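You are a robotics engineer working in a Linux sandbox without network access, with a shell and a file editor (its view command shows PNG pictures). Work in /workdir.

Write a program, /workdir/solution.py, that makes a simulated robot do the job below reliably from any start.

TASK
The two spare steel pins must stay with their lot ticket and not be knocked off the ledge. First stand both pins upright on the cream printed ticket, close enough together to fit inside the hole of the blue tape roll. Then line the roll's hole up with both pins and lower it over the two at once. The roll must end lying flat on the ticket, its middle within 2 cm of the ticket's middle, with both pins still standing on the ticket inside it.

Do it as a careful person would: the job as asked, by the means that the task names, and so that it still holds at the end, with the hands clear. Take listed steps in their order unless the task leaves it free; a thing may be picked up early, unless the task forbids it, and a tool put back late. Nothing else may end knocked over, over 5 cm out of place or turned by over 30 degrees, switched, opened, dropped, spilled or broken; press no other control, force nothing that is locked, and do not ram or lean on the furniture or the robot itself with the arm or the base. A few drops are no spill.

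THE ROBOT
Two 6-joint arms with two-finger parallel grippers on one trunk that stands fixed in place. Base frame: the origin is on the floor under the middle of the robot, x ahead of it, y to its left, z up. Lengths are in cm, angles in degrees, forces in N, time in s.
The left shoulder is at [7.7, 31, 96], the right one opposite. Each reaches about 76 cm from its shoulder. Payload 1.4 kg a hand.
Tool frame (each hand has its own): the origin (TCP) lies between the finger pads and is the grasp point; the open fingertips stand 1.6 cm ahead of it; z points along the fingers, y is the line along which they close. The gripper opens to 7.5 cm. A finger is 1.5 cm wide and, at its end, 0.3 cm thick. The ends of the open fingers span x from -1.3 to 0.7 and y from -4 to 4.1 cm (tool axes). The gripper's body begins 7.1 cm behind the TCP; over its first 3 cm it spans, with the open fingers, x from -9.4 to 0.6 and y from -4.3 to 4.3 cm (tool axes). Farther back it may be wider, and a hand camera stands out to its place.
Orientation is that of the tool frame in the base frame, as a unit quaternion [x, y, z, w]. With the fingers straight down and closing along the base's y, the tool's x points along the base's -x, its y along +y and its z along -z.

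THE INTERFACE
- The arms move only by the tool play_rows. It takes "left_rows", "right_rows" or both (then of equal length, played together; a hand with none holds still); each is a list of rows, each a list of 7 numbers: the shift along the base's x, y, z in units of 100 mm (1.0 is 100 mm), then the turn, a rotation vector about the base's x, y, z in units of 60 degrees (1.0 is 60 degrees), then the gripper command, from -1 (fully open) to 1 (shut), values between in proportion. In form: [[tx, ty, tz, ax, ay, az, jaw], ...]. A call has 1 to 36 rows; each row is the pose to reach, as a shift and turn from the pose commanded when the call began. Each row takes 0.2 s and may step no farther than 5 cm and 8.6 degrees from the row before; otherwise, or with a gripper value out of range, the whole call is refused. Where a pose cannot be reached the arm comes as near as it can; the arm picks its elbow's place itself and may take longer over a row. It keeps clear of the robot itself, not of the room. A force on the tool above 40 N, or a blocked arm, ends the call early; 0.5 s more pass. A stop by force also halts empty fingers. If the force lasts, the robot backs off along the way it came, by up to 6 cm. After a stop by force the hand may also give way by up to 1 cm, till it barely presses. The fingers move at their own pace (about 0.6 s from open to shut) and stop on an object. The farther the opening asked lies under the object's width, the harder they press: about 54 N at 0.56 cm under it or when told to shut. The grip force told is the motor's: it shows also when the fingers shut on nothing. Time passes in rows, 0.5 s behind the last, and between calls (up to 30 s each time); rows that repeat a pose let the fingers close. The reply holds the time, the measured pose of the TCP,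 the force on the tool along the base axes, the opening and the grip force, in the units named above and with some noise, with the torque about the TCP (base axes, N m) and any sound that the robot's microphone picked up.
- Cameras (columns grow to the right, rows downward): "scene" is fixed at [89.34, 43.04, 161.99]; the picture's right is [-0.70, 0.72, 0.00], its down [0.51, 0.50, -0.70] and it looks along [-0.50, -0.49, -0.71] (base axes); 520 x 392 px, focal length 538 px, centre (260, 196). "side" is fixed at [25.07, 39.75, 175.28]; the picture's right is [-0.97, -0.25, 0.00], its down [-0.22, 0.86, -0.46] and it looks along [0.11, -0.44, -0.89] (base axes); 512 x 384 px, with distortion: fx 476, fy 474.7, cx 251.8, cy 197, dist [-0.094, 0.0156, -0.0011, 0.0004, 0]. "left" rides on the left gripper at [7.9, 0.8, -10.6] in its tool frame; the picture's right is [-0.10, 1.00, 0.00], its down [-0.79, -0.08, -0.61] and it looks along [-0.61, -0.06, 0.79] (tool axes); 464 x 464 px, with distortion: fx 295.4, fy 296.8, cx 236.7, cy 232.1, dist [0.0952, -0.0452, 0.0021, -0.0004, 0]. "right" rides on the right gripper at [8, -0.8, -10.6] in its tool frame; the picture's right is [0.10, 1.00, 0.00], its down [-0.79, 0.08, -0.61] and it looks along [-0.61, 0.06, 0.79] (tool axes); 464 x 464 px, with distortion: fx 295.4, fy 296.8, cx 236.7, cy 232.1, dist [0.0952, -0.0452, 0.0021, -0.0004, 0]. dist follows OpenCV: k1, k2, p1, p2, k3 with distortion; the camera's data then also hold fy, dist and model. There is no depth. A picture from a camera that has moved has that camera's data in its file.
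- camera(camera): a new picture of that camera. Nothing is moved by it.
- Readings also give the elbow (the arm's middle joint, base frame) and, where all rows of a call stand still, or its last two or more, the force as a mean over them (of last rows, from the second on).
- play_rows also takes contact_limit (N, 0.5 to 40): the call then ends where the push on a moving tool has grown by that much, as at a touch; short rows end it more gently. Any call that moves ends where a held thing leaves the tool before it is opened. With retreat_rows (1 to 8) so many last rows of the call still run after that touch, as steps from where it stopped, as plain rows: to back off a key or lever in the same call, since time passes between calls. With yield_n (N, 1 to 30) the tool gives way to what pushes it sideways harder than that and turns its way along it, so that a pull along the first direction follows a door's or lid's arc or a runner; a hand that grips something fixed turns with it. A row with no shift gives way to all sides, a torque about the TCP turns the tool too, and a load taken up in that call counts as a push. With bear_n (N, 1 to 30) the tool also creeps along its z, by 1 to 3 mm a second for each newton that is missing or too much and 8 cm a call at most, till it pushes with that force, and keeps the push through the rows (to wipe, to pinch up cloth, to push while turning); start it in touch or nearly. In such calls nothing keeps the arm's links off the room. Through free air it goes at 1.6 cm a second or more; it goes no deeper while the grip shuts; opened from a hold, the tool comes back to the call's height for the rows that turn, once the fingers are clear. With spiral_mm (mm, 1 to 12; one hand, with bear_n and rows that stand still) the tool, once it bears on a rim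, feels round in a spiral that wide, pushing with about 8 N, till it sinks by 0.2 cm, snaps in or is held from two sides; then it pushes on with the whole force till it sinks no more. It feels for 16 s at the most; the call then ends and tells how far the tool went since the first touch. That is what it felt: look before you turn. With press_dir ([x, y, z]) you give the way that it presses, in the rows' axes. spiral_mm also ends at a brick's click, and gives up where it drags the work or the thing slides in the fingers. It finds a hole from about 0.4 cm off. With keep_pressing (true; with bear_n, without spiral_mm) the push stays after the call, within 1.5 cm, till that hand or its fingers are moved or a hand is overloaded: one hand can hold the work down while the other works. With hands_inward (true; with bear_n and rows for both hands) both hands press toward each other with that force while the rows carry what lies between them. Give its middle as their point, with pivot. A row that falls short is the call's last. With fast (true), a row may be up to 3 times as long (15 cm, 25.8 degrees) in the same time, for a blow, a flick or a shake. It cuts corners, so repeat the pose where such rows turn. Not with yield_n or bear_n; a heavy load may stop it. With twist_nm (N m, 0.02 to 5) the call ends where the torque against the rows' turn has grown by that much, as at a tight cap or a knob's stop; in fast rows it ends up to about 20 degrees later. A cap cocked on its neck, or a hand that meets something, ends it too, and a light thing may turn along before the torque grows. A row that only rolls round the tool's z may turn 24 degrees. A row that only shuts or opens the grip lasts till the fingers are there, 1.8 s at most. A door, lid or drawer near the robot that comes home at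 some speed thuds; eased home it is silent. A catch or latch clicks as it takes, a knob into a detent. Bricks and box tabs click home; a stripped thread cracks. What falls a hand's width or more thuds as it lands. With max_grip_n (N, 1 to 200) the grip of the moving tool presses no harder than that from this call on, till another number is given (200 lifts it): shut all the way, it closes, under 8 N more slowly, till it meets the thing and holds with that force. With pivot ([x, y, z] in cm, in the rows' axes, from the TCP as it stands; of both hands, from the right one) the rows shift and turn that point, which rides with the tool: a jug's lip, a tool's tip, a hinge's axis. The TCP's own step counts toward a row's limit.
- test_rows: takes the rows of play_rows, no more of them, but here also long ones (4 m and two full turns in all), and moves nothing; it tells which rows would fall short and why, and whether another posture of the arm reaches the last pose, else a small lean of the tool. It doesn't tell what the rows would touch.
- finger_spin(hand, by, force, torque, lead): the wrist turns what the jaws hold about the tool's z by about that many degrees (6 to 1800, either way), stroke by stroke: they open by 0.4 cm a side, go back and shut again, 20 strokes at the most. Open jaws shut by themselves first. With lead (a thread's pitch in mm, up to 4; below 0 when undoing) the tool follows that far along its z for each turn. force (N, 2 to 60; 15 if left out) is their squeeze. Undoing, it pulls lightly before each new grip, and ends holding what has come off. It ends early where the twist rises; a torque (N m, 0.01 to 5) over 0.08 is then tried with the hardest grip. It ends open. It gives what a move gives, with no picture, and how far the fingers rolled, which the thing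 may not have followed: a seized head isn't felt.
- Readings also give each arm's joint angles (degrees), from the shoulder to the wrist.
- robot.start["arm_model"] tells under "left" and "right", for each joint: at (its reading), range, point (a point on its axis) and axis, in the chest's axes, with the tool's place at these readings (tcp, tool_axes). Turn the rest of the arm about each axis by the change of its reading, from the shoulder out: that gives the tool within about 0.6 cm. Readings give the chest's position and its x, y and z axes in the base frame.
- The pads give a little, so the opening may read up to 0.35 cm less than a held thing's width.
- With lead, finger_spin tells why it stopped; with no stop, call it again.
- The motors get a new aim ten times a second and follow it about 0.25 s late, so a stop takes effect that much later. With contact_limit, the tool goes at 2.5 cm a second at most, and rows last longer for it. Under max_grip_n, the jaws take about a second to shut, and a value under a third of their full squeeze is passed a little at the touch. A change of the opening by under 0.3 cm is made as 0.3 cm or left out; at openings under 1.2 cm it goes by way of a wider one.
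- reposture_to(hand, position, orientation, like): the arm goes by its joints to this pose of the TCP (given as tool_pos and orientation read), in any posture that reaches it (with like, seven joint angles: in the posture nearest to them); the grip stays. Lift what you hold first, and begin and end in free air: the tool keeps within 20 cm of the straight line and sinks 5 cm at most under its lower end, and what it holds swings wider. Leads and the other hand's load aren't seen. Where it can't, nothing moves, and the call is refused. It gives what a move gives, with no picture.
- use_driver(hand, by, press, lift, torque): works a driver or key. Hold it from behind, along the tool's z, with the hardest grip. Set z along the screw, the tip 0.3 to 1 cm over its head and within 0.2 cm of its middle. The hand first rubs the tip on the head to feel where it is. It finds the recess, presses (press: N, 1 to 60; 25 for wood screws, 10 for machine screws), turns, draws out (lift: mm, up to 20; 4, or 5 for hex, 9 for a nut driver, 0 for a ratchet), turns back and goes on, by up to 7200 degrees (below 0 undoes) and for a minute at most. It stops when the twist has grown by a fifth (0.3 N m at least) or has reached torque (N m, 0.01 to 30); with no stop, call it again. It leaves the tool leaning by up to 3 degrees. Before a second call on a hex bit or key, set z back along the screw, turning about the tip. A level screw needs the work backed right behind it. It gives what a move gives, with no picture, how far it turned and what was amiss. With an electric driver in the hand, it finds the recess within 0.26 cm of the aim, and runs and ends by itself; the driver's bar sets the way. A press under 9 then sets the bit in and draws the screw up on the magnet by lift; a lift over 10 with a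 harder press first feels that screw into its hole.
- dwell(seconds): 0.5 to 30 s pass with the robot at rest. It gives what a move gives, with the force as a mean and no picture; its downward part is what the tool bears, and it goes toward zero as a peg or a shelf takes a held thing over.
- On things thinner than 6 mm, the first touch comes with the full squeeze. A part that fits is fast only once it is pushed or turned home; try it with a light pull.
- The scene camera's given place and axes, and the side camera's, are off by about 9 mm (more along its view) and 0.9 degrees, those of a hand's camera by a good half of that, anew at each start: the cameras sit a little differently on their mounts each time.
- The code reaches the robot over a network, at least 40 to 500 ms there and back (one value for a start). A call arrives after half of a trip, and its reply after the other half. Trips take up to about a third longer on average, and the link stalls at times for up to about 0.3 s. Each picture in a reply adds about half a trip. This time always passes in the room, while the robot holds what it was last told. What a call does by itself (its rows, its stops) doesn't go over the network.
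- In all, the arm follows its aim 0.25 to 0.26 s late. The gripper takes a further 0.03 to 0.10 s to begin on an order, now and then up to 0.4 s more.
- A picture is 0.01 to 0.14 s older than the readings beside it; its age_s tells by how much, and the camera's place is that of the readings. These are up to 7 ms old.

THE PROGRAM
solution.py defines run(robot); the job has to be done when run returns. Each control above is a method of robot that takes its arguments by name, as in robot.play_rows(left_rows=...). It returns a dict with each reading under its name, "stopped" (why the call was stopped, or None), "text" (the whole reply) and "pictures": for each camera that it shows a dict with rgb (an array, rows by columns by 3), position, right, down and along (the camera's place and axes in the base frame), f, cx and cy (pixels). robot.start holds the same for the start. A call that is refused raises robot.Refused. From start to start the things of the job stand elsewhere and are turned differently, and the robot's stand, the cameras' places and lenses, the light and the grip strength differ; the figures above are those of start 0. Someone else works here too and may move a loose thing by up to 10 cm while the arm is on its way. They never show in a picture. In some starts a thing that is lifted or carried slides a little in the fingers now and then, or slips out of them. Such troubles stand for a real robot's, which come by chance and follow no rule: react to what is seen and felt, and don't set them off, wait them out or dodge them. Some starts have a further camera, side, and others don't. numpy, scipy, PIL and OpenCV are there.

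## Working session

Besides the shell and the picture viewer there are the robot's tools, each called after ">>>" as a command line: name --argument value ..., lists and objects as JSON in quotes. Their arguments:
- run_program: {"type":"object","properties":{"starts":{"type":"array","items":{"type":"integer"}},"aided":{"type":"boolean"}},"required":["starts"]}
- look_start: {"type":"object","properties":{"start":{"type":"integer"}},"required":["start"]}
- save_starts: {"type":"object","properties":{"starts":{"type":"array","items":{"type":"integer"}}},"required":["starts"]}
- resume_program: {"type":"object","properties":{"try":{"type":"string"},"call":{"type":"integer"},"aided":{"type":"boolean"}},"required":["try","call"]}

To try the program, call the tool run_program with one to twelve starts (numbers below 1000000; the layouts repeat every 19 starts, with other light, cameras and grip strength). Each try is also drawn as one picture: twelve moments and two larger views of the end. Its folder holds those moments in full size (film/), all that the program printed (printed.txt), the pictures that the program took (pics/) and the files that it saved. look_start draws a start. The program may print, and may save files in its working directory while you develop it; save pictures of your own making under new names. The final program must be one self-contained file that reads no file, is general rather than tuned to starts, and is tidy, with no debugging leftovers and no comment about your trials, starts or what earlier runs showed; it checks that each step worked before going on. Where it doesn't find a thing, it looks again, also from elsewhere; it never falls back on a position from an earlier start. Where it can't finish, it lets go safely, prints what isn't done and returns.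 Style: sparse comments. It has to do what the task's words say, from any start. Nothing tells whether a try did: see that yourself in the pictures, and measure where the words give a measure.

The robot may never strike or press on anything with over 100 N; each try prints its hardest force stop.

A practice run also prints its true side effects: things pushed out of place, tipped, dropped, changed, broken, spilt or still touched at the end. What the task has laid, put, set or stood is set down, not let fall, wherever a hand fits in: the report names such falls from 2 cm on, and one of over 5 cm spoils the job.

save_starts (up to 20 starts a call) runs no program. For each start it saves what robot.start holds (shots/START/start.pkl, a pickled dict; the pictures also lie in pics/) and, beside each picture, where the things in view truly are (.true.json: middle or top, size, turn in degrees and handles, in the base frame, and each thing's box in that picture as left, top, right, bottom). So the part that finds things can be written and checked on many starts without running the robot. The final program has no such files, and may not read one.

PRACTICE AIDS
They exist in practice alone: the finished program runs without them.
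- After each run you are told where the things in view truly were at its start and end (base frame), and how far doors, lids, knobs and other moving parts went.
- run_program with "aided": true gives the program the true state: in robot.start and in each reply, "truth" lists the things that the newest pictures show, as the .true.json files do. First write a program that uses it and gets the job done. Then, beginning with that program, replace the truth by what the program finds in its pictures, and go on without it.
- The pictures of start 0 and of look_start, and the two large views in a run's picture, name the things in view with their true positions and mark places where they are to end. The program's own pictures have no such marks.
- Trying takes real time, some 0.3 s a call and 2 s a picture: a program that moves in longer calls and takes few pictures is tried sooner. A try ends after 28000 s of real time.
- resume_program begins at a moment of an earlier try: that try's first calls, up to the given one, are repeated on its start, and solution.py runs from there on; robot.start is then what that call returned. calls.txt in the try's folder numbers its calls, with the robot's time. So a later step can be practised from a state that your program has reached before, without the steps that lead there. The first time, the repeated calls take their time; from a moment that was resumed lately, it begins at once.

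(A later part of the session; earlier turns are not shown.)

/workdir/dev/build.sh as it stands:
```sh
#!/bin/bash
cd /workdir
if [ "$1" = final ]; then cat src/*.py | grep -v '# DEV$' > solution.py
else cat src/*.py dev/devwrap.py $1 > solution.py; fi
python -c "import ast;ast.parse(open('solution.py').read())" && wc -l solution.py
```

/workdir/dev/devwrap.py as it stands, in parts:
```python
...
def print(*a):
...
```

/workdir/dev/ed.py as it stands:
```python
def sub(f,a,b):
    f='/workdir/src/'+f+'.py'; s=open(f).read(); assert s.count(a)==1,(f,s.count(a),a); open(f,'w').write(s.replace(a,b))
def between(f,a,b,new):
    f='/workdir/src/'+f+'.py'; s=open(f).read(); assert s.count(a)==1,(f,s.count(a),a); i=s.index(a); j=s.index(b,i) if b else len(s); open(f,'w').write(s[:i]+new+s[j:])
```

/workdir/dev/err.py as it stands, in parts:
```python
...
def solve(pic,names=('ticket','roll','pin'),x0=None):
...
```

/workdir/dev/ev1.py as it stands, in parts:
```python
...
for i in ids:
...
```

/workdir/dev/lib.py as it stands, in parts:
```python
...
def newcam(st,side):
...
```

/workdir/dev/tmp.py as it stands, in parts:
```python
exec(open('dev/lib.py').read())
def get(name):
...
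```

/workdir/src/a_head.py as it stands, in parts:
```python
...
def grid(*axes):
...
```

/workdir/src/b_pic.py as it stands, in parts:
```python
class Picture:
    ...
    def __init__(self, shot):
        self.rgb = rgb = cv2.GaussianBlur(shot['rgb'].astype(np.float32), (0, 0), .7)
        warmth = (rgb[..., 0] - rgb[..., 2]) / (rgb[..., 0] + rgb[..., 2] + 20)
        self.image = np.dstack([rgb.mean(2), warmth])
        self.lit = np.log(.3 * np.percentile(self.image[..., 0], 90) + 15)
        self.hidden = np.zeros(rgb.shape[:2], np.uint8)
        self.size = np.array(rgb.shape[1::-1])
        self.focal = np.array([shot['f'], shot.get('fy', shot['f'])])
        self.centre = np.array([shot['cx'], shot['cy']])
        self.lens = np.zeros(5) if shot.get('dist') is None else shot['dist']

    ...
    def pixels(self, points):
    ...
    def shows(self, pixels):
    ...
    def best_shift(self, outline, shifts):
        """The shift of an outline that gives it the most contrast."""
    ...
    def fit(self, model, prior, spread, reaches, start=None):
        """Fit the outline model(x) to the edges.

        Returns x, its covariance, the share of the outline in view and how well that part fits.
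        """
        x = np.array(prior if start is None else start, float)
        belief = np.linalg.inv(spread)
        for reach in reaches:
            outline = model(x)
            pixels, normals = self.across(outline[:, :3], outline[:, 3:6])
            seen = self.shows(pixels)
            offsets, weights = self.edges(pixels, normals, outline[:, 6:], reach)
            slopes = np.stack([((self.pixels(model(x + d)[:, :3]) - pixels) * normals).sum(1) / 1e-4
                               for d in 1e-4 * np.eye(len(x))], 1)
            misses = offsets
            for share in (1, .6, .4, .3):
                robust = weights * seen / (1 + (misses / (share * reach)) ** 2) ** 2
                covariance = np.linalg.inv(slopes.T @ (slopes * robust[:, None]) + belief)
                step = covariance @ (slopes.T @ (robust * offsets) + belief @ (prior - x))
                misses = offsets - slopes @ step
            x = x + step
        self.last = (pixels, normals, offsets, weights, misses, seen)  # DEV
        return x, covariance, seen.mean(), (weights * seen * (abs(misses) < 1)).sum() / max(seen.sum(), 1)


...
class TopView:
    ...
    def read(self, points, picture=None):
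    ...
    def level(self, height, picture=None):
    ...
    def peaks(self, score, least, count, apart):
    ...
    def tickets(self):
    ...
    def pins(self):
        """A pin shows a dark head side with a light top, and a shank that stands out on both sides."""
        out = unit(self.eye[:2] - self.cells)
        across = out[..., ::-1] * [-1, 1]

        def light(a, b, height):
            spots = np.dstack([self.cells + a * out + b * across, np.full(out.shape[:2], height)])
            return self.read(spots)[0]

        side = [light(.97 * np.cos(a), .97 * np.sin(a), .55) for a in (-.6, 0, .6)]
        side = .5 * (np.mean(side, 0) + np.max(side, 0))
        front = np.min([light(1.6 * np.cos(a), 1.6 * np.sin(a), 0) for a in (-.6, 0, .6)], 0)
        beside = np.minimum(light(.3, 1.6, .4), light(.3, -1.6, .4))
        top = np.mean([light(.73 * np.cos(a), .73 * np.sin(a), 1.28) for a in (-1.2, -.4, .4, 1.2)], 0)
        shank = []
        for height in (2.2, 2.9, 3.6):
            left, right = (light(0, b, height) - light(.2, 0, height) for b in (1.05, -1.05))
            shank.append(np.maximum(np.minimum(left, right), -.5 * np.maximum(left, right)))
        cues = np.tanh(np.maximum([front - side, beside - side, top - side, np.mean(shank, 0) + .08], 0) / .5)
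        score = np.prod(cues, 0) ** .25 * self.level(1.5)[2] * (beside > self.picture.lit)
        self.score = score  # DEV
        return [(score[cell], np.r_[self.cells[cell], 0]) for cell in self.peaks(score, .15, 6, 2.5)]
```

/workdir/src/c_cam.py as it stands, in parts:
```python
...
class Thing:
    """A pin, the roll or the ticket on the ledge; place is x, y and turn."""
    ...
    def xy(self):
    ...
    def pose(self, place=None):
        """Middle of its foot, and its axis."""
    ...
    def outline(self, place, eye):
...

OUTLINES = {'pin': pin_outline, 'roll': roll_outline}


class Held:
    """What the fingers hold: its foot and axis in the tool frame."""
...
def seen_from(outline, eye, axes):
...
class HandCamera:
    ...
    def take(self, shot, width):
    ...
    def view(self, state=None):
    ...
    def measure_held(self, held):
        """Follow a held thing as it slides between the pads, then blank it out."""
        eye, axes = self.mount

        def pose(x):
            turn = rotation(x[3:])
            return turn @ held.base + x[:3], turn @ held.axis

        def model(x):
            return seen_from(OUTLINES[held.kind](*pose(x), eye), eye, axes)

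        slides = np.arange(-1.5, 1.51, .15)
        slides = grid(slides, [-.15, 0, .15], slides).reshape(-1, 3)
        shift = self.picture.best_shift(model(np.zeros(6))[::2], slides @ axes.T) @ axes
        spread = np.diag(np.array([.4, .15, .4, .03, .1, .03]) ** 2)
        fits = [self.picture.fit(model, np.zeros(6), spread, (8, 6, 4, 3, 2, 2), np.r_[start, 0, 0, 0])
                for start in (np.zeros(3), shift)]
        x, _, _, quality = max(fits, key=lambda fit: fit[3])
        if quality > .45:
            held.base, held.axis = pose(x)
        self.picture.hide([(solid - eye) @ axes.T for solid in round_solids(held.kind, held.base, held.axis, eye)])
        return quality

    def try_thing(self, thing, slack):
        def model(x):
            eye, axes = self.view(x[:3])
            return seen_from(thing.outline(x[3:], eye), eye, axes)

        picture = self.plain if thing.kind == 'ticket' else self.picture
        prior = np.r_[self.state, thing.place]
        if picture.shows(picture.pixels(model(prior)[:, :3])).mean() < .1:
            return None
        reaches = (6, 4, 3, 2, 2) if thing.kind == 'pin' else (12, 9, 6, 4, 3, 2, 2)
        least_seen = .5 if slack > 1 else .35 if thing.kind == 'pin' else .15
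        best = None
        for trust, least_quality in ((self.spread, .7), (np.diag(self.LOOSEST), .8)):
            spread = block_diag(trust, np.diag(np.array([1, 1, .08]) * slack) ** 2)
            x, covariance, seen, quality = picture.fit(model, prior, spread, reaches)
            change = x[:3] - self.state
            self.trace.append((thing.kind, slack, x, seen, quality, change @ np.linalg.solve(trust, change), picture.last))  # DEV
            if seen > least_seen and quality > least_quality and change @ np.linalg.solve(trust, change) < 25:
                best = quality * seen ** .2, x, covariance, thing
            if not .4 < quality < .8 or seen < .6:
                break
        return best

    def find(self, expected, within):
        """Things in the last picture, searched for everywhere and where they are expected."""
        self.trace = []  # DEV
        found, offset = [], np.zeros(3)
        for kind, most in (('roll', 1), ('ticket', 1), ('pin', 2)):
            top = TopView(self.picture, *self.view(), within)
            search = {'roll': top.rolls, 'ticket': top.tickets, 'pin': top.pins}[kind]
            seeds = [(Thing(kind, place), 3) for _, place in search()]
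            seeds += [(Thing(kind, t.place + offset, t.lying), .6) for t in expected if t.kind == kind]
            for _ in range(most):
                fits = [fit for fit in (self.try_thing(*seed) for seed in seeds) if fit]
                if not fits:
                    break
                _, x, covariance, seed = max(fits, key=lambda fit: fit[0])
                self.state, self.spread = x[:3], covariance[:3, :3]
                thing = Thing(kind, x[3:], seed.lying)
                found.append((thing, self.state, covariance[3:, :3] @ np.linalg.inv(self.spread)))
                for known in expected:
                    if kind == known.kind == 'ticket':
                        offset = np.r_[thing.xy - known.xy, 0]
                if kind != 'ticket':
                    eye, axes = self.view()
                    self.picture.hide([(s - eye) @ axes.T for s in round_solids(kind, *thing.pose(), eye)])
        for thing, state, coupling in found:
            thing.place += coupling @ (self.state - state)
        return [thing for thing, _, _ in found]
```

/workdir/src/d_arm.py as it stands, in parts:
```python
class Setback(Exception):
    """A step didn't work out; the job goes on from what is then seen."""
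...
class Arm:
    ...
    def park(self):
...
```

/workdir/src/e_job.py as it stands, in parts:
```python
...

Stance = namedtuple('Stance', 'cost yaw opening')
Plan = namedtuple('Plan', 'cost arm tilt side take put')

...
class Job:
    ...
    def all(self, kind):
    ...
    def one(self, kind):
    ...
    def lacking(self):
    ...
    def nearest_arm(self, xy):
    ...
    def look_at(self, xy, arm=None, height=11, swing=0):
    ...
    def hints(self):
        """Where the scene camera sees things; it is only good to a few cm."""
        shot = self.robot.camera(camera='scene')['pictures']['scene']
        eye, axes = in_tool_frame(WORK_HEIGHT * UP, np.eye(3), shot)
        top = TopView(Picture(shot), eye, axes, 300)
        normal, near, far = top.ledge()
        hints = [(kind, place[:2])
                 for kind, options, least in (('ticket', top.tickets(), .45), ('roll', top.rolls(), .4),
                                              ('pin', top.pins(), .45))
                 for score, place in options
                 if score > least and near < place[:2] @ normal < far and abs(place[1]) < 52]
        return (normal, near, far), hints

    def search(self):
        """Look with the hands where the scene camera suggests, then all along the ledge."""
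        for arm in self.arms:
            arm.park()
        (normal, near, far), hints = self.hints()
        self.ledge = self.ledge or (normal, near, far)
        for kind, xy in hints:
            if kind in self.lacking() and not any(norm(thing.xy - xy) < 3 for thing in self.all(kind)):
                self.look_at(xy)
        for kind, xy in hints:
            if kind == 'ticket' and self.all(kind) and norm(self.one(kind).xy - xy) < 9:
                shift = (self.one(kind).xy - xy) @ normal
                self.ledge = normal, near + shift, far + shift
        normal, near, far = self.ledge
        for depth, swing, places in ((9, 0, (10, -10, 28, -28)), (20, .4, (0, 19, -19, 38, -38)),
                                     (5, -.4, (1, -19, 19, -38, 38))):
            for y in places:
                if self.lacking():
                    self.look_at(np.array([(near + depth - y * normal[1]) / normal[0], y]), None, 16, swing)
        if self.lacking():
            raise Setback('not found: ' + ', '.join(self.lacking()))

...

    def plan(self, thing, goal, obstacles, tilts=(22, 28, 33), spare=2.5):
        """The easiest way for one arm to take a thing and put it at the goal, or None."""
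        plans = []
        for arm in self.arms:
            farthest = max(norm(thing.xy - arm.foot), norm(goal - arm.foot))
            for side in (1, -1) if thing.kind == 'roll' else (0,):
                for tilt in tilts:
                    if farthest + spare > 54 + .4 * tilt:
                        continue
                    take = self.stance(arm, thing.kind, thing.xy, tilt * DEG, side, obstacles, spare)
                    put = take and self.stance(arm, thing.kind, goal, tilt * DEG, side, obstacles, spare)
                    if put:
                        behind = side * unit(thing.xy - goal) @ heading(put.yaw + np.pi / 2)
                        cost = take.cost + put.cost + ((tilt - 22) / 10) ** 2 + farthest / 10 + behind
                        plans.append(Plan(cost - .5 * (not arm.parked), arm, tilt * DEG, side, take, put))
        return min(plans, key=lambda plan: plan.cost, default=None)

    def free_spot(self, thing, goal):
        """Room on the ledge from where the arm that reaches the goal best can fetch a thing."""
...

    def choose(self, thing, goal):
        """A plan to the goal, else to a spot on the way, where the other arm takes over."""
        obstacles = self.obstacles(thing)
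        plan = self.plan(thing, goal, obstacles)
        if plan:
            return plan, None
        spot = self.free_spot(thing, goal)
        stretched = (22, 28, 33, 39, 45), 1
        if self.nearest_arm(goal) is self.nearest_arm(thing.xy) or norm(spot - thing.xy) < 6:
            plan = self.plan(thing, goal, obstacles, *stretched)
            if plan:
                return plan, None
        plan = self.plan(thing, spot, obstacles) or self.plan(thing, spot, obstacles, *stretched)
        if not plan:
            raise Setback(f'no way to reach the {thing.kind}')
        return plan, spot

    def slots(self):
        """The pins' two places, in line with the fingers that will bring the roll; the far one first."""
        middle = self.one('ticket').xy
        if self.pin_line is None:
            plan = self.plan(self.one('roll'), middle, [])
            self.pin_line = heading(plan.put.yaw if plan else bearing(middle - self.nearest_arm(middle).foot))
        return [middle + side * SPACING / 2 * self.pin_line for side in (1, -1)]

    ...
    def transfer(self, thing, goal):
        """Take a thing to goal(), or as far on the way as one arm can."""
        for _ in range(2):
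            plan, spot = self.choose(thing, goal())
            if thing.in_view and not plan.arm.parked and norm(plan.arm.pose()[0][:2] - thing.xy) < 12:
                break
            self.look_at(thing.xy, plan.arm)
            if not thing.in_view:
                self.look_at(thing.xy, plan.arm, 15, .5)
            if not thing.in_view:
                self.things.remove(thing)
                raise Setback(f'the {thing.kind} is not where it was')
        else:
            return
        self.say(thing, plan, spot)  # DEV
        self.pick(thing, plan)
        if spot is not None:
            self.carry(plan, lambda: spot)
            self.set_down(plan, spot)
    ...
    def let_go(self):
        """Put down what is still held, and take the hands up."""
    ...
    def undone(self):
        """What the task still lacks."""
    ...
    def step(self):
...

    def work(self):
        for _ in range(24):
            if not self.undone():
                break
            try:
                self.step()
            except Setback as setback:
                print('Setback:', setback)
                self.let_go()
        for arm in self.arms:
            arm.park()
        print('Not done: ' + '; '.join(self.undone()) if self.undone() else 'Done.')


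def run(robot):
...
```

View /workdir/view/a.png

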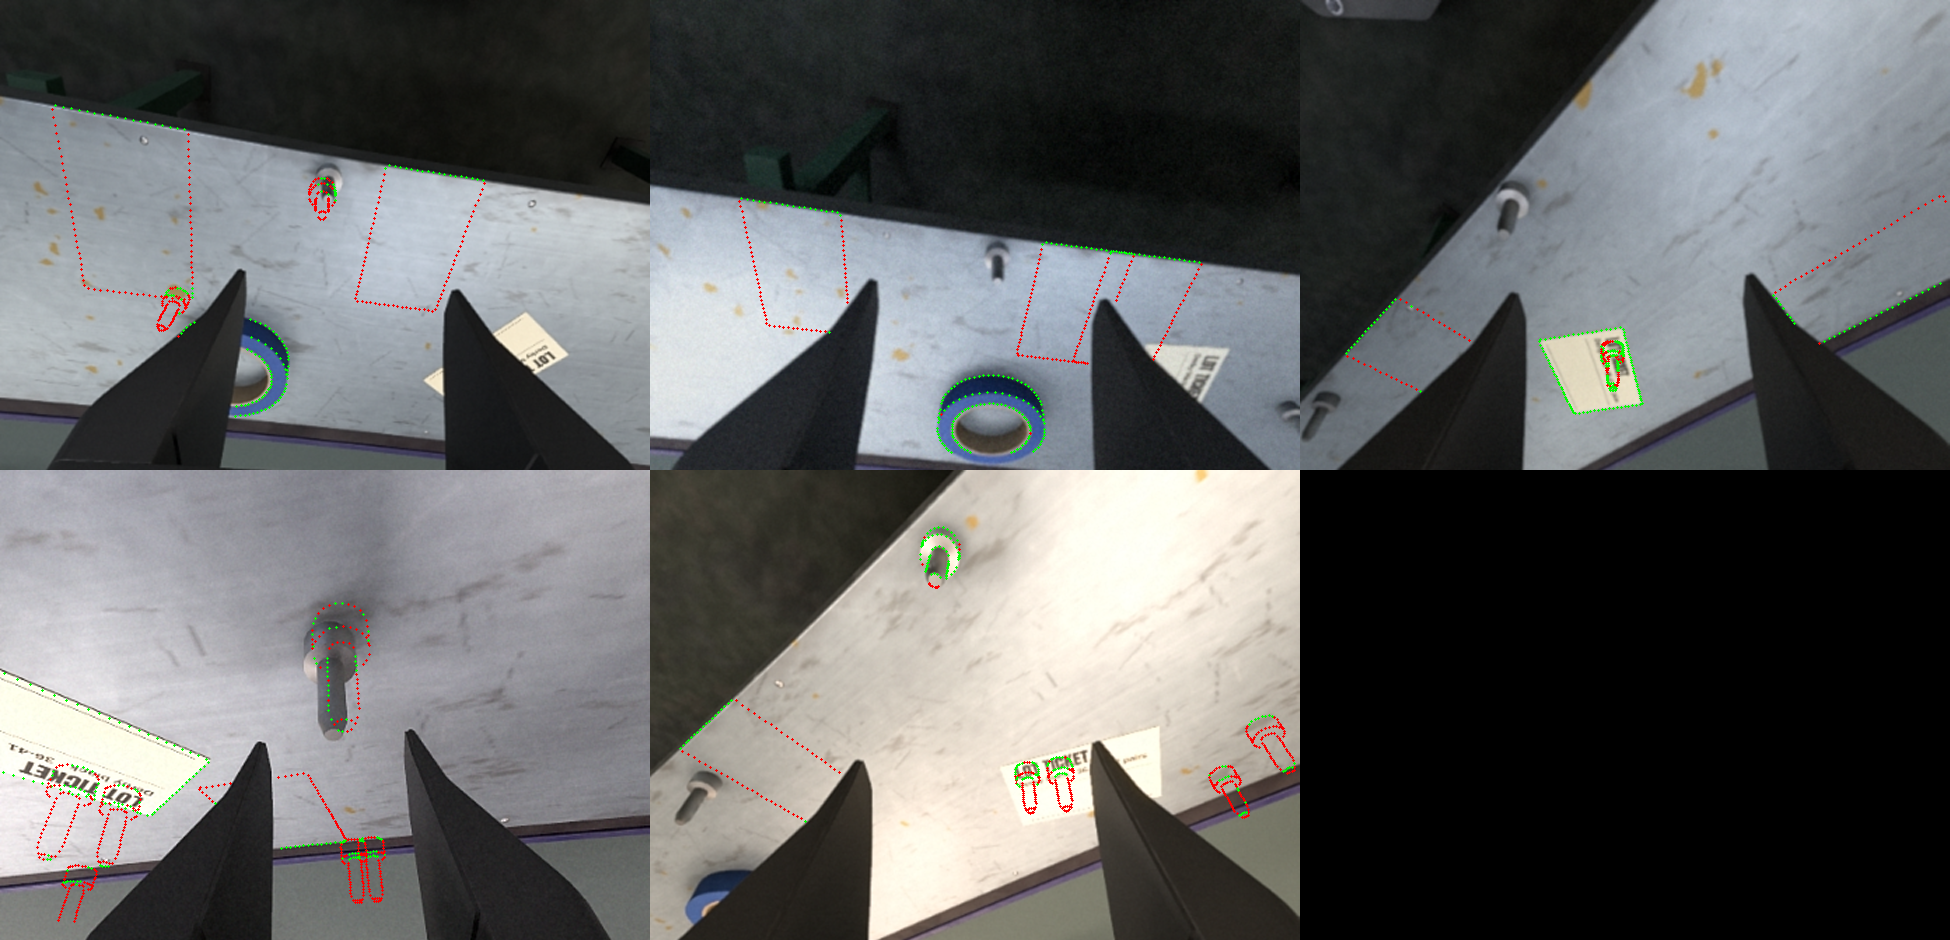

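```bash
cd /workdir && python - <<'EOF'
exec(open('dev/ed.py').read())
between('b_pic',"        side = [light(.97","        self.score = score  # DEV",'''        side = [light(.97 * np.cos(a), .97 * np.sin(a), .55) for a in (-.6, 0, .6)]
        side = .5 * (np.mean(side, 0) + np.max(side, 0))
        around = np.sort([light(1.6 * np.cos(a), 1.6 * np.sin(a), .2) for a in (-1.5, -.75, 0, .75, 1.5)], 0)
        top = np.mean([light(.73 * np.cos(a), .73 * np.sin(a), 1.28) for a in (-1.2, -.4, .4, 1.2)], 0)
        shank = []
        for height in (2.2, 2.9, 3.6):
            left, right = (light(0, b, height) - light(.2, 0, height) for b in (1.05, -1.05))
            shank.append(np.maximum(np.minimum(left, right), -.5 * np.maximum(left, right)))
        shank = np.mean(shank, 0)
        cues = [np.maximum(around[0] - side, .5 * np.minimum(around[3] - side, shank)), around[3] - side,
                top - side, shank + .08]
        score = np.prod(np.tanh(np.maximum(cues, 0) / .5), 0) ** .25
        score *= self.level(1.5)[2] * (around[3] > self.picture.lit)
''')
sub('b_pic','self.peaks(score, .15, 6, 2.5)','self.peaks(score, .15, 8, 2.5)')
between('c_cam',"    def try_thing","    def find(self",'''    def try_thing(self, thing, slack):
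        """Fit a thing near its supposed place, together with the camera's state."""
        def model(x):
            eye, axes = self.view(x[:3])
            return seen_from(thing.outline(x[3:], eye), eye, axes)

        picture = self.plain if thing.kind == 'ticket' else self.picture
        prior = np.r_[self.state, thing.place]
        if picture.shows(picture.pixels(model(prior)[:, :3])).mean() < .1:
            return None
        starts, reaches = [prior], (12, 9, 6, 4, 3, 2, 2)
        if thing.kind == 'pin':
            shifts = grid(*[np.arange(-1, 1.01, .1)] * 2, [0]).reshape(-1, 3)
            axes = self.view()[1]
            starts.append(prior + np.r_[0, 0, 0, picture.best_shift(model(prior), shifts @ axes.T) @ axes])
            reaches = (5, 4, 3, 2, 2)
        least_seen = LEAST_SEEN[thing.kind][slack > 1]
        fits = []
        for trust, least_quality in ((self.spread, .7), (np.diag(self.LOOSEST), .8)):
            if thing.kind == 'ticket' and slack > 1:
                least_quality = .85
            spread = block_diag(trust, np.diag(np.array([1, 1, .08]) * slack) ** 2)
            x, covariance, seen, quality = max((picture.fit(model, prior, spread, reaches, start) for start in starts),
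                                               key=lambda fit: fit[3])
            change = x[:3] - self.state
            picture.fit(model, x, spread * 1e-6, (2,))  # DEV
            self.trace.append((thing.kind, slack, x, seen, quality, change @ np.linalg.solve(trust, change), picture.last))  # DEV
            if seen > least_seen and quality > least_quality and change @ np.linalg.solve(trust, change) < 25:
                fits.append((quality * seen ** .2, x, covariance, thing))
            if not .4 < quality < least_quality + .1 or seen < .6:
                break
        return max(fits, key=lambda fit: fit[0], default=None)

''')
sub('c_cam',"OUTLINES = {'pin': pin_outline, 'roll': roll_outline}\n","OUTLINES = {'pin': pin_outline, 'roll': roll_outline}\n# Share of an outline that must be in view: where the thing is expected, and elsewhere.\nLEAST_SEEN = {'pin': (.35, .6), 'roll': (.15, .35), 'ticket': (.15, .5)}\n")
EOF
time python dev/ev5.py; python dev/ev1.py
```

```text
009_start5 5  MISS ticket vis0.84 q0.00
009_start4 4  MISS pin vis0.87 q0.31
pin 44 [ 0.31  0.77  0.83  0.86] false [ 0.55  0.56  0.59  0.60]
roll 13 [ 0.77  0.84  0.91  0.96] false [ 0.00  0.25]
ticket 16 [ 0.00  0.74  0.99  1.00] false [ 0.74  0.74  0.75  0.75]
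 0 ledge   0.0 39.6 30.0 | 0.72* | 0.69* | 0.78* 0.53(62,-60) 0.53* 0.49(65,-61) 0.32(56,-17) |
 1 ledge  -0.5 33.0 30.9 | 0.68* | 0.73* 0.33(58,-10) 0.32(58,27) | 0.61* 0.56(64,0) 0.55(64,8) 0.54* 0.53(64,5) 0.47(64,10) 0.46(45,-4) 0.44(55,25) |
 2 ledge   1.0 37.8 29.1 | 0.79* | 0.76* | 0.78* 0.77* 0.56(59,-62) 0.46(63,-62) 0.40(44,-32) 0.40(47,-28) 0.36(68,-23) |
 3 ledge   1.0 36.9 29.7 | 0.72* | 0.77* 0.37(61,-1) | 0.46(43,-44) 0.42(37,-51) 0.41* 0.39(63,-24) 0.39(53,5) 0.35(56,3) 0.31(62,-28) 0.31(55,-23) |
 4 ledge   0.5 35.7 30.0 | 0.75* | 0.74* 0.28(43,-50) 0.28(60,-18) | 0.81* 0.80* 0.45* 0.43(59,-15) 0.38(55,-5) 0.34(49,13) 0.34(52,14) 0.33(55,-14) |
 5 ledge   0.0 33.6 30.3 | 0.58* | 0.77* 0.33(60,-27) 0.28(40,-22) | 0.70* 0.55* 0.53(64,-12) 0.53(47,-32) 0.49(64,-14) 0.39(52,8) 0.39(64,-8) 0.39(49,-23) |
 6 ledge  -1.0 36.3 30.0 | 0.73* | 0.73* | 0.67* 0.65* 0.40(56,13) 0.29(55,-16) 0.28(47,-14) 0.28(68,24) 0.28* |
 7 ledge   0.0 28.5 30.3 | 0.75* | 0.74* | 0.60* 0.54* 0.40(37,-41) 0.38(49,7) 0.37(32,-36) 0.34(52,5) 0.33(31,-39) 0.30(37,-31) |
 8 ledge  -1.0 28.5 31.2 | 0.67(37,-27) 0.67(37,-27) | 0.76(48,9) | 0.84(47,-15) 0.84(36,5) 0.46(50,13) 0.44(51,10) 0.39(38,-31) 0.35(33,-24) |
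 9 ledge  -1.0 30.9 29.7 | 0.73* | 0.70* 0.32(56,-20) 0.29(35,-28) | 0.76* 0.61* 0.55(61,3) 0.53(61,1) 0.45* 0.40(48,16) 0.37(47,13) 0.35(44,-17) |
10 ledge   0.0 40.2 29.7 | 0.77* | 0.73* 0.36(47,-42) | 0.67* 0.43(53,4) 0.41(50,4) 0.39* 0.35(62,-20) 0.33(60,-11) |
11 ledge   0.0 35.7 29.7 | 0.76* | 0.74* 0.45(43,-36) | 0.72* 0.71* 0.49(49,-20) 0.44(42,-14) 0.41(35,-25) |
12 ledge   1.0 38.7 29.1 | 0.73* | 0.70* | 0.93* 0.57* 0.48(61,-60) 0.48(64,-61) 0.46(56,-17) 0.44(57,13) 0.42(64,-21) 0.38(63,-60) |
13 ledge  -0.5 42.9 29.4 | 0.82* | 0.76* 0.31(49,14) 0.27(50,-41) | 0.79* 0.66* 0.58(62,-61) 0.54(67,-61) 0.40(42,8) 0.40(50,5) |
14 ledge   1.0 36.0 29.7 | 0.75* | 0.72* 0.36(43,-30) | 0.70* 0.60* 0.60(46,8) 0.44(43,8) 0.38(43,-32) 0.33(66,2) 0.31(43,-25) 0.30* |
15 ledge   0.0 35.4 30.6 | 0.72* | 0.76* | 0.83* 0.79* 0.45(51,-20) 0.44(60,-23) 0.43(47,-2) 0.42(40,-22) 0.35(57,-26) |
16 ledge   0.0 36.6 30.3 | 0.74* | 0.73* | 0.72* 0.61* 0.57(67,-18) 0.57(67,-14) 0.56(67,-19) 0.44* 0.42(68,-23) |
17 ledge   0.0 35.1 30.0 | 0.74* | 0.75* 0.36(62,-12) 0.35(63,-16) | 0.76* 0.72* 0.50* 0.38(50,-4) 0.37(56,-4) 0.36* 0.33(57,10) |
18 ledge   1.0 30.9 29.4 | 0.74* | 0.77* 0.35(56,-15) 0.27(38,-44) | 0.75* 0.70* 0.48* 0.38(46,18) 0.37(49,-19) 0.36(45,-10) 0.35(61,1) 0.35(42,-14) |
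19 ledge  -0.5 38.1 30.9 | 0.70* | 0.76* 0.30(69,-20) | 0.77* 0.69* 0.58(69,-16) 0.58(69,-18) 0.56(69,-20) 0.47(41,-11) 0.46(69,-11) |
[0.05083608627319336, 0.03456926345825195, 0.6055498123168945, 0.29978203773498535]
real	3m11.713s
user	3m8.708s
sys	0m4.055s
```

```bash
cd /workdir && python dev/tmp.py "009_start4 4" "009_start3 13" "009_start6 5" && python - <<'EOF'
exec(open('dev/lib.py').read())
import cProfile,pstats
st=pickle.load(open('shots/10/start.pkl','rb'));cam=newcam(st,'right');cam.take(st['pictures']['right'],7.49)
cProfile.run('cam.find([],34)','/tmp/prof')
pstats.Stats('/tmp/prof').sort_stats('cumtime').print_stats(16)
EOF
```

```text
009_start4 4 [ 75.97   2.39   1.14] ['roll', 'ticket', 'pin']
    roll [ 56.24 -11.69] seen 0.62 q 0.91 m 1.1
    roll [63.46 -5.06] seen 0.51 q 0.25 m 1.6
    ticket [ 53.29   9.90] seen 0.78 q 0.99 m 6.4
    ticket [ 62.37   7.42] seen 0.75 q 0.61 m 0.6
    ticket [ 61.61   7.84] seen 0.74 q 0.62 m 0.3
    ticket [44.11 -3.81] seen 0.91 q 0.21 m 0.0
    pin [ 41.18   4.47] seen 1.00 q 0.87 m 0.2
    pin [ 48.40  10.94] seen 1.00 q 0.28 m 0.0
    pin [ 64.87  10.38] seen 0.73 q 0.28 m 0.0
    pin [ 52.31  12.18] seen 0.77 q 0.26 m 0.0
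    pin [ 64.85   9.93] seen 0.94 q 0.20 m 0.0
    pin [ 50.91  11.49] seen 1.00 q 0.31 m 0.0
    pin [ 36.85 -14.01] seen 0.61 q 0.31 m 0.0
    pin [ 48.49  11.90] seen 1.00 q 0.31 m 0.0
    pin [ 48.45  10.93] seen 1.00 q 0.30 m 0.0
    pin [ 64.92  10.37] seen 0.74 q 0.29 m 0.0
    pin [ 52.14  12.30] seen 0.73 q 0.24 m 0.0
    pin [ 64.87   8.87] seen 1.00 q 0.20 m 0.0
    pin [ 51.03  11.07] seen 1.00 q 0.27 m 0.0
    pin [ 36.85 -14.02] seen 0.60 q 0.31 m 0.0
    pin [ 48.53  11.90] seen 1.00 q 0.32 m 0.0
009_start3 13 [75.73 -4.05 -3.90] ['ticket', 'pin']
    ticket [ 53.08   1.85] seen 1.00 q 1.00 m 3.9
    ticket [39.71 -1.30] seen 0.51 q 0.43 m 0.4
    ticket [ 59.20  25.71] seen 0.67 q 0.50 m 0.4
    ticket [ 59.20  25.71] seen 0.67 q 0.50 m 0.4
    pin [ 37.07  12.75] seen 1.00 q 0.86 m 0.4
    pin [ 51.66   5.81] seen 1.00 q 0.56 m 0.0
    pin [ 52.67   3.87] seen 1.00 q 0.52 m 2.4
    pin [ 53.21   4.65] seen 1.00 q 0.44 m 0.0
    pin [ 52.64   4.13] seen 1.00 q 0.41 m 0.8
    pin [ 37.78   9.89] seen 1.00 q 0.17 m 0.0
    pin [ 51.70   5.77] seen 1.00 q 0.59 m 0.0
    pin [ 52.58   3.99] seen 1.00 q 0.52 m 2.3
    pin [ 53.23   4.65] seen 1.00 q 0.45 m 0.0
    pin [ 53.60   3.99] seen 1.00 q 0.42 m 0.1
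009_start6 5 [ 76.34   0.62   4.22] ['ticket', 'pin']
    ticket [ 53.06  12.93] seen 0.62 q 0.97 m 2.5
    ticket [ 66.31  20.46] seen 0.65 q 0.26 m 0.2
    pin [ 49.17  26.98] seen 1.00 q 0.46 m 0.9
    pin [ 49.02  27.05] seen 1.00 q 0.76 m 0.2
    pin [ 49.12  27.02] seen 1.00 q 0.88 m 0.2
    pin [ 54.68  12.79] seen 1.00 q 0.24 m 1.2
    pin [ 57.56  13.66] seen 1.00 q 0.30 m 0.2
    pin [ 69.86  40.76] seen 1.00 q 0.32 m 0.7
    pin [ 69.72  45.66] seen 0.84 q 0.30 m 0.4
    pin [ 67.70  20.90] seen 0.87 q 0.20 m 0.1
    pin [ 66.80   7.07] seen 0.88 q 0.23 m 0.0
    pin [ 55.07  12.44] seen 1.00 q 0.25 m 0.0
    pin [ 56.80  13.92] seen 1.00 q 0.30 m 0.0
    pin [ 67.25  39.68] seen 0.93 q 0.25 m 0.0
    pin [ 66.73  44.00] seen 0.78 q 0.33 m 0.0
    pin [ 66.75  22.23] seen 1.00 q 0.19 m 0.0
    pin [ 66.54   7.24] seen 0.88 q 0.24 m 0.0
Fri Dec 25 03:46:38 2026    /tmp/prof

         876514 function calls (876500 primitive calls) in 1.181 seconds

   Ordered by: cumulative time
   List reduced from 229 to 16 due to restriction <16>

   ncalls  tottime  percall  cumtime  percall filename:lineno(function)
        1    0.000    0.000    1.181    1.181 {built-in method builtins.exec}
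        1    0.000    0.000    1.181    1.181 <string>:1(<module>)
        1    0.000    0.000    1.181    1.181 <string>:531(find)
       10    0.000    0.000    0.799    0.080 <string>:541(<genexpr>)
        6    0.001    0.000    0.799    0.133 <string>:498(try_thing)
       21    0.011    0.001    0.737    0.035 <string>:232(fit)
    35/21    0.000    0.000    0.673    0.032 {built-in method builtins.max}
       21    0.000    0.000    0.672    0.032 <string>:520(<genexpr>)
      551    0.002    0.000    0.671    0.001 <string>:500(model)
      551    0.001    0.000    0.640    0.001 <string>:379(outline)
      551    0.006    0.000    0.630    0.001 <string>:90(pin_outline)
     3857    0.034    0.000    0.341    0.000 <string>:64(arc)
        1    0.019    0.019    0.256    0.256 <string>:308(tickets)
      124    0.217    0.002    0.217    0.002 {filter2D}
     7718    0.033    0.000    0.208    0.000 <string>:52(circle)
```

View /workdir/view/a.png

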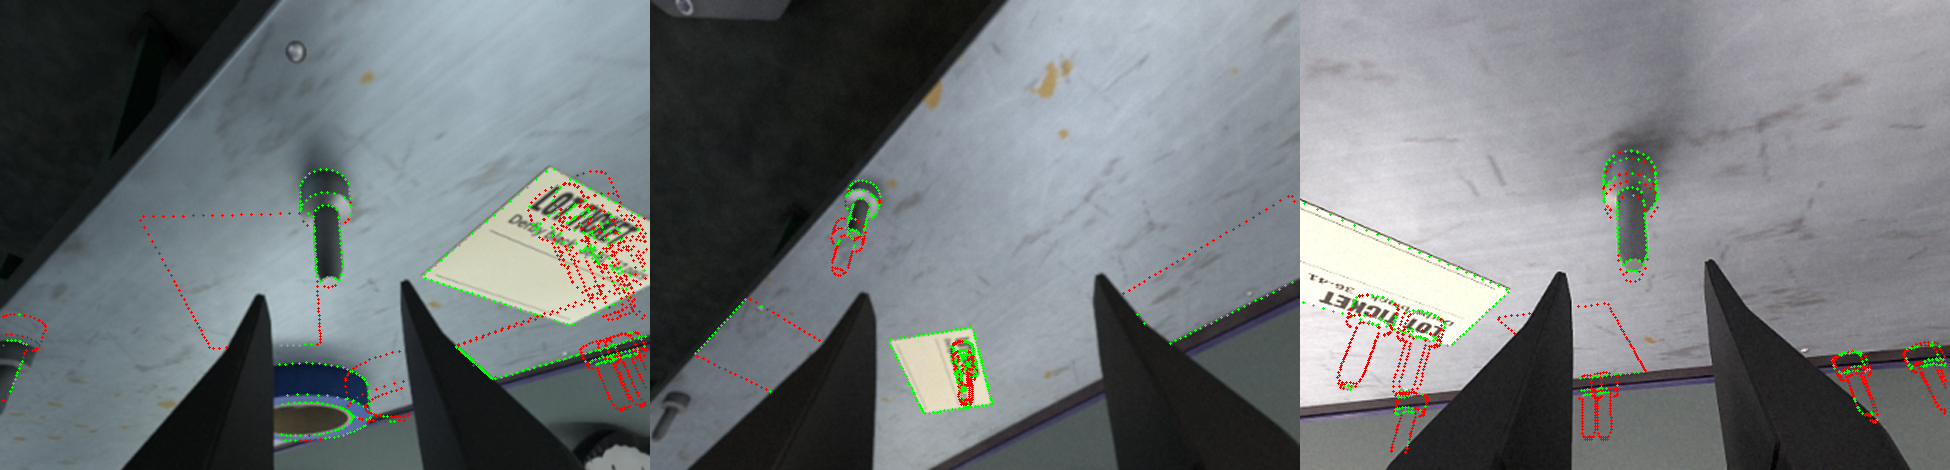

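```bash
cd /workdir && python - <<'EOF'
exec(open('dev/ed.py').read())
sub('b_pic','''        belief = np.linalg.inv(spread)
        for reach''','''        belief = np.linalg.inv(spread)
        flow = np.stack([self.pixels(model(x + d)[:, :3]) for d in 1e-4 * np.eye(len(x))], -1)
        flow = (flow - self.pixels(model(x)[:, :3])[..., None]) / 1e-4
        for reach''')
sub('b_pic','''            slopes = np.stack([((self.pixels(model(x + d)[:, :3]) - pixels) * normals).sum(1) / 1e-4
                               for d in 1e-4 * np.eye(len(x))], 1)
''','''            slopes = (flow * normals[..., None]).sum(1)
''')
sub('b_pic','''        self.last = (pixels, normals, offsets, weights, misses, seen)  # DEV
        return x, covariance, seen.mean(), (weights * seen * (abs(misses) < 1)).sum() / max(seen.sum(), 1)
''','''        self.last = self.lasts[x.tobytes()] = (pixels, normals, offsets, weights, misses, seen)  # DEV
        return x, covariance, seen.mean(), (weights * seen * (abs(misses) < 1)).sum() / max(seen.sum(), 1)
''')
sub('b_pic','''        self.size = np.array(rgb.shape[1::-1])
''','''        self.size = np.array(rgb.shape[1::-1])
        self.lasts = {}  # DEV
''')
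sub('c_cam','''            picture.fit(model, x, spread * 1e-6, (2,))  # DEV
''','')
sub('c_cam','change), picture.last))  # DEV','change), picture.lasts[x.tobytes()]))  # DEV')
sub('c_cam','''        if quality > .45:
            held.base''','''        self.picture.last = self.picture.lasts[x.tobytes()]  # DEV
        if quality > .45:
            held.base''')
sub('c_cam','''            seeds = [(Thing(kind, place), 3) for _, place in search()]
            seeds += [(Thing(kind, t.place + offset, t.lying), .6) for t in expected if t.kind == kind]
            for _ in range(most):
                fits = [fit for fit in (self.try_thing(*seed) for seed in seeds) if fit]
''','''            tracked = [Thing(kind, t.place + offset, t.lying) for t in expected if t.kind == kind]
            seeds = [Thing(kind, place) for _, place in search()] + tracked
            for _ in range(most):
                fits = [fit for fit in (self.try_thing(seed, .6 if seed in tracked else 3) for seed in seeds) if fit]
                seeds = [fit[3] for fit in fits if fit[3] not in tracked] + tracked
''')
between('e_job',"        for kind, xy in hints:\n            if kind in self.lacking()","        for kind, xy in hints:\n            if kind == 'ticket' and",'''        for kind, xy in hints:
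            if kind in self.lacking() and not any(norm(thing.xy - xy) < 3 for thing in self.all(kind)):
                self.look_at(xy)
''')
between('e_job',"        hints = [(kind, place[:2])","        return (normal, near, far), hints",'''        hints = [('ticket', place[:2]) for score, place in top.tickets() if score > .45]
        rolls = [place[:2] for score, place in top.rolls() if score > .4]
        hints += [('roll', xy) for xy in rolls]
        hints += [('pin', place[:2]) for score, place in top.pins()
                  if score > .45 and place[:2] @ normal < far - 1.5 and all(norm(place[:2] - xy) > 7 for xy in rolls)]
        hints = [(kind, xy) for kind, xy in hints if near < xy @ normal < far and abs(xy[1]) < 52]
''')
between('e_job',"        for depth, swing, places in","        if self.lacking():\n            raise",'''        for depth, swing, places in SWEEP:
            for y in places:
                if self.lacking():
                    self.look_at(np.array([(near + depth - y * normal[1]) / normal[0], y]), None, 15, swing)
''')
sub('e_job',"\nStance = ","""# Rows of views along the ledge: distance from its near edge, the hand's swing, and places in y.
SWEEP = ((4, 0, (30, 10, -10, -30)), (18, 0, (-20, -1, 20, 38, -38)), (7, .5, (-38, -20, 1, 20, 38)))

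Stance = """)
between('e_job',"    def plan(self","        plans = []",'''    def plan(self, arms, thing, goal, obstacles, tilts=(22, 28, 33), spare=2.5):
        """The easiest way for one arm to take a thing and put it at the goal, or None."""
''')
sub('e_job',"        for arm in self.arms:\n            farthest","        for arm in arms:\n            farthest")
between('e_job',"    def choose(self","    def slots",'''    def choose(self, arms, thing, goal, spare):
        """A plan to the goal, else to a spot on the way, where the other arm takes over."""
        obstacles = self.obstacles(thing)
        spot = self.free_spot(thing, goal)
        easy, stretched = ((22, 28, 33), spare), ((22, 28, 33, 39, 45), 1)
        options = [(None, easy), (spot, easy), (spot, stretched), (None, stretched)]
        if self.nearest_arm(goal) is self.nearest_arm(thing.xy) or norm(spot - thing.xy) < 6:
            options.insert(1, options.pop())
        for stop, limits in options:
            plan = self.plan(arms, thing, goal if stop is None else stop, obstacles, *limits)
            if plan:
                return plan, stop
        raise Setback(f'no way to reach the {thing.kind}')

''')
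sub('e_job',"plan = self.plan(self.one('roll'), middle, [])","plan = self.plan(self.arms, self.one('roll'), middle, [])")
between('e_job',"        for _ in range(2):\n            plan, spot","        self.say(",'''        arm = self.choose(self.arms, thing, goal(), 2.5)[0].arm
        if not thing.in_view or arm.parked or norm(arm.pose()[0][:2] - thing.xy) > 12:
            self.look_at(thing.xy, arm)
        if not thing.in_view:
            self.look_at(thing.xy, arm, 15, .5)
        if not thing.in_view:
            self.things.remove(thing)
            raise Setback(f'the {thing.kind} is not where it was')
        plan, spot = self.choose([arm], thing, goal(), 1.5)
''')
between('e_job',"    def work(self)","        for arm in self.arms:\n            arm.park()\n        print",'''    def work(self):
        failed_searches = 0
        for _ in range(24):
            if not self.undone() or failed_searches == 2:
                break
            try:
                self.step()
            except Setback as setback:
                print('Setback:', setback)
                failed_searches += 'not found' in str(setback)
                self.let_go()
''')
EOF
time python dev/ev5.py; dev/build.sh
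```

```text
009_start5 5  MISS ticket vis0.84 q0.00
009_start4 4  MISS pin vis0.85 q0.31
pin 44 [ 0.31  0.77  0.82  0.86] false [ 0.55  0.56  0.58  0.60]
roll 13 [ 0.78  0.85  0.92  0.97] false [ 0.00  0.26]
ticket 16 [ 0.00  0.74  0.99  1.00] false [ 0.67  0.67  0.73  0.73]
1206 solution.py
real	1m54.974s
user	1m52.247s
sys	0m3.479s
```

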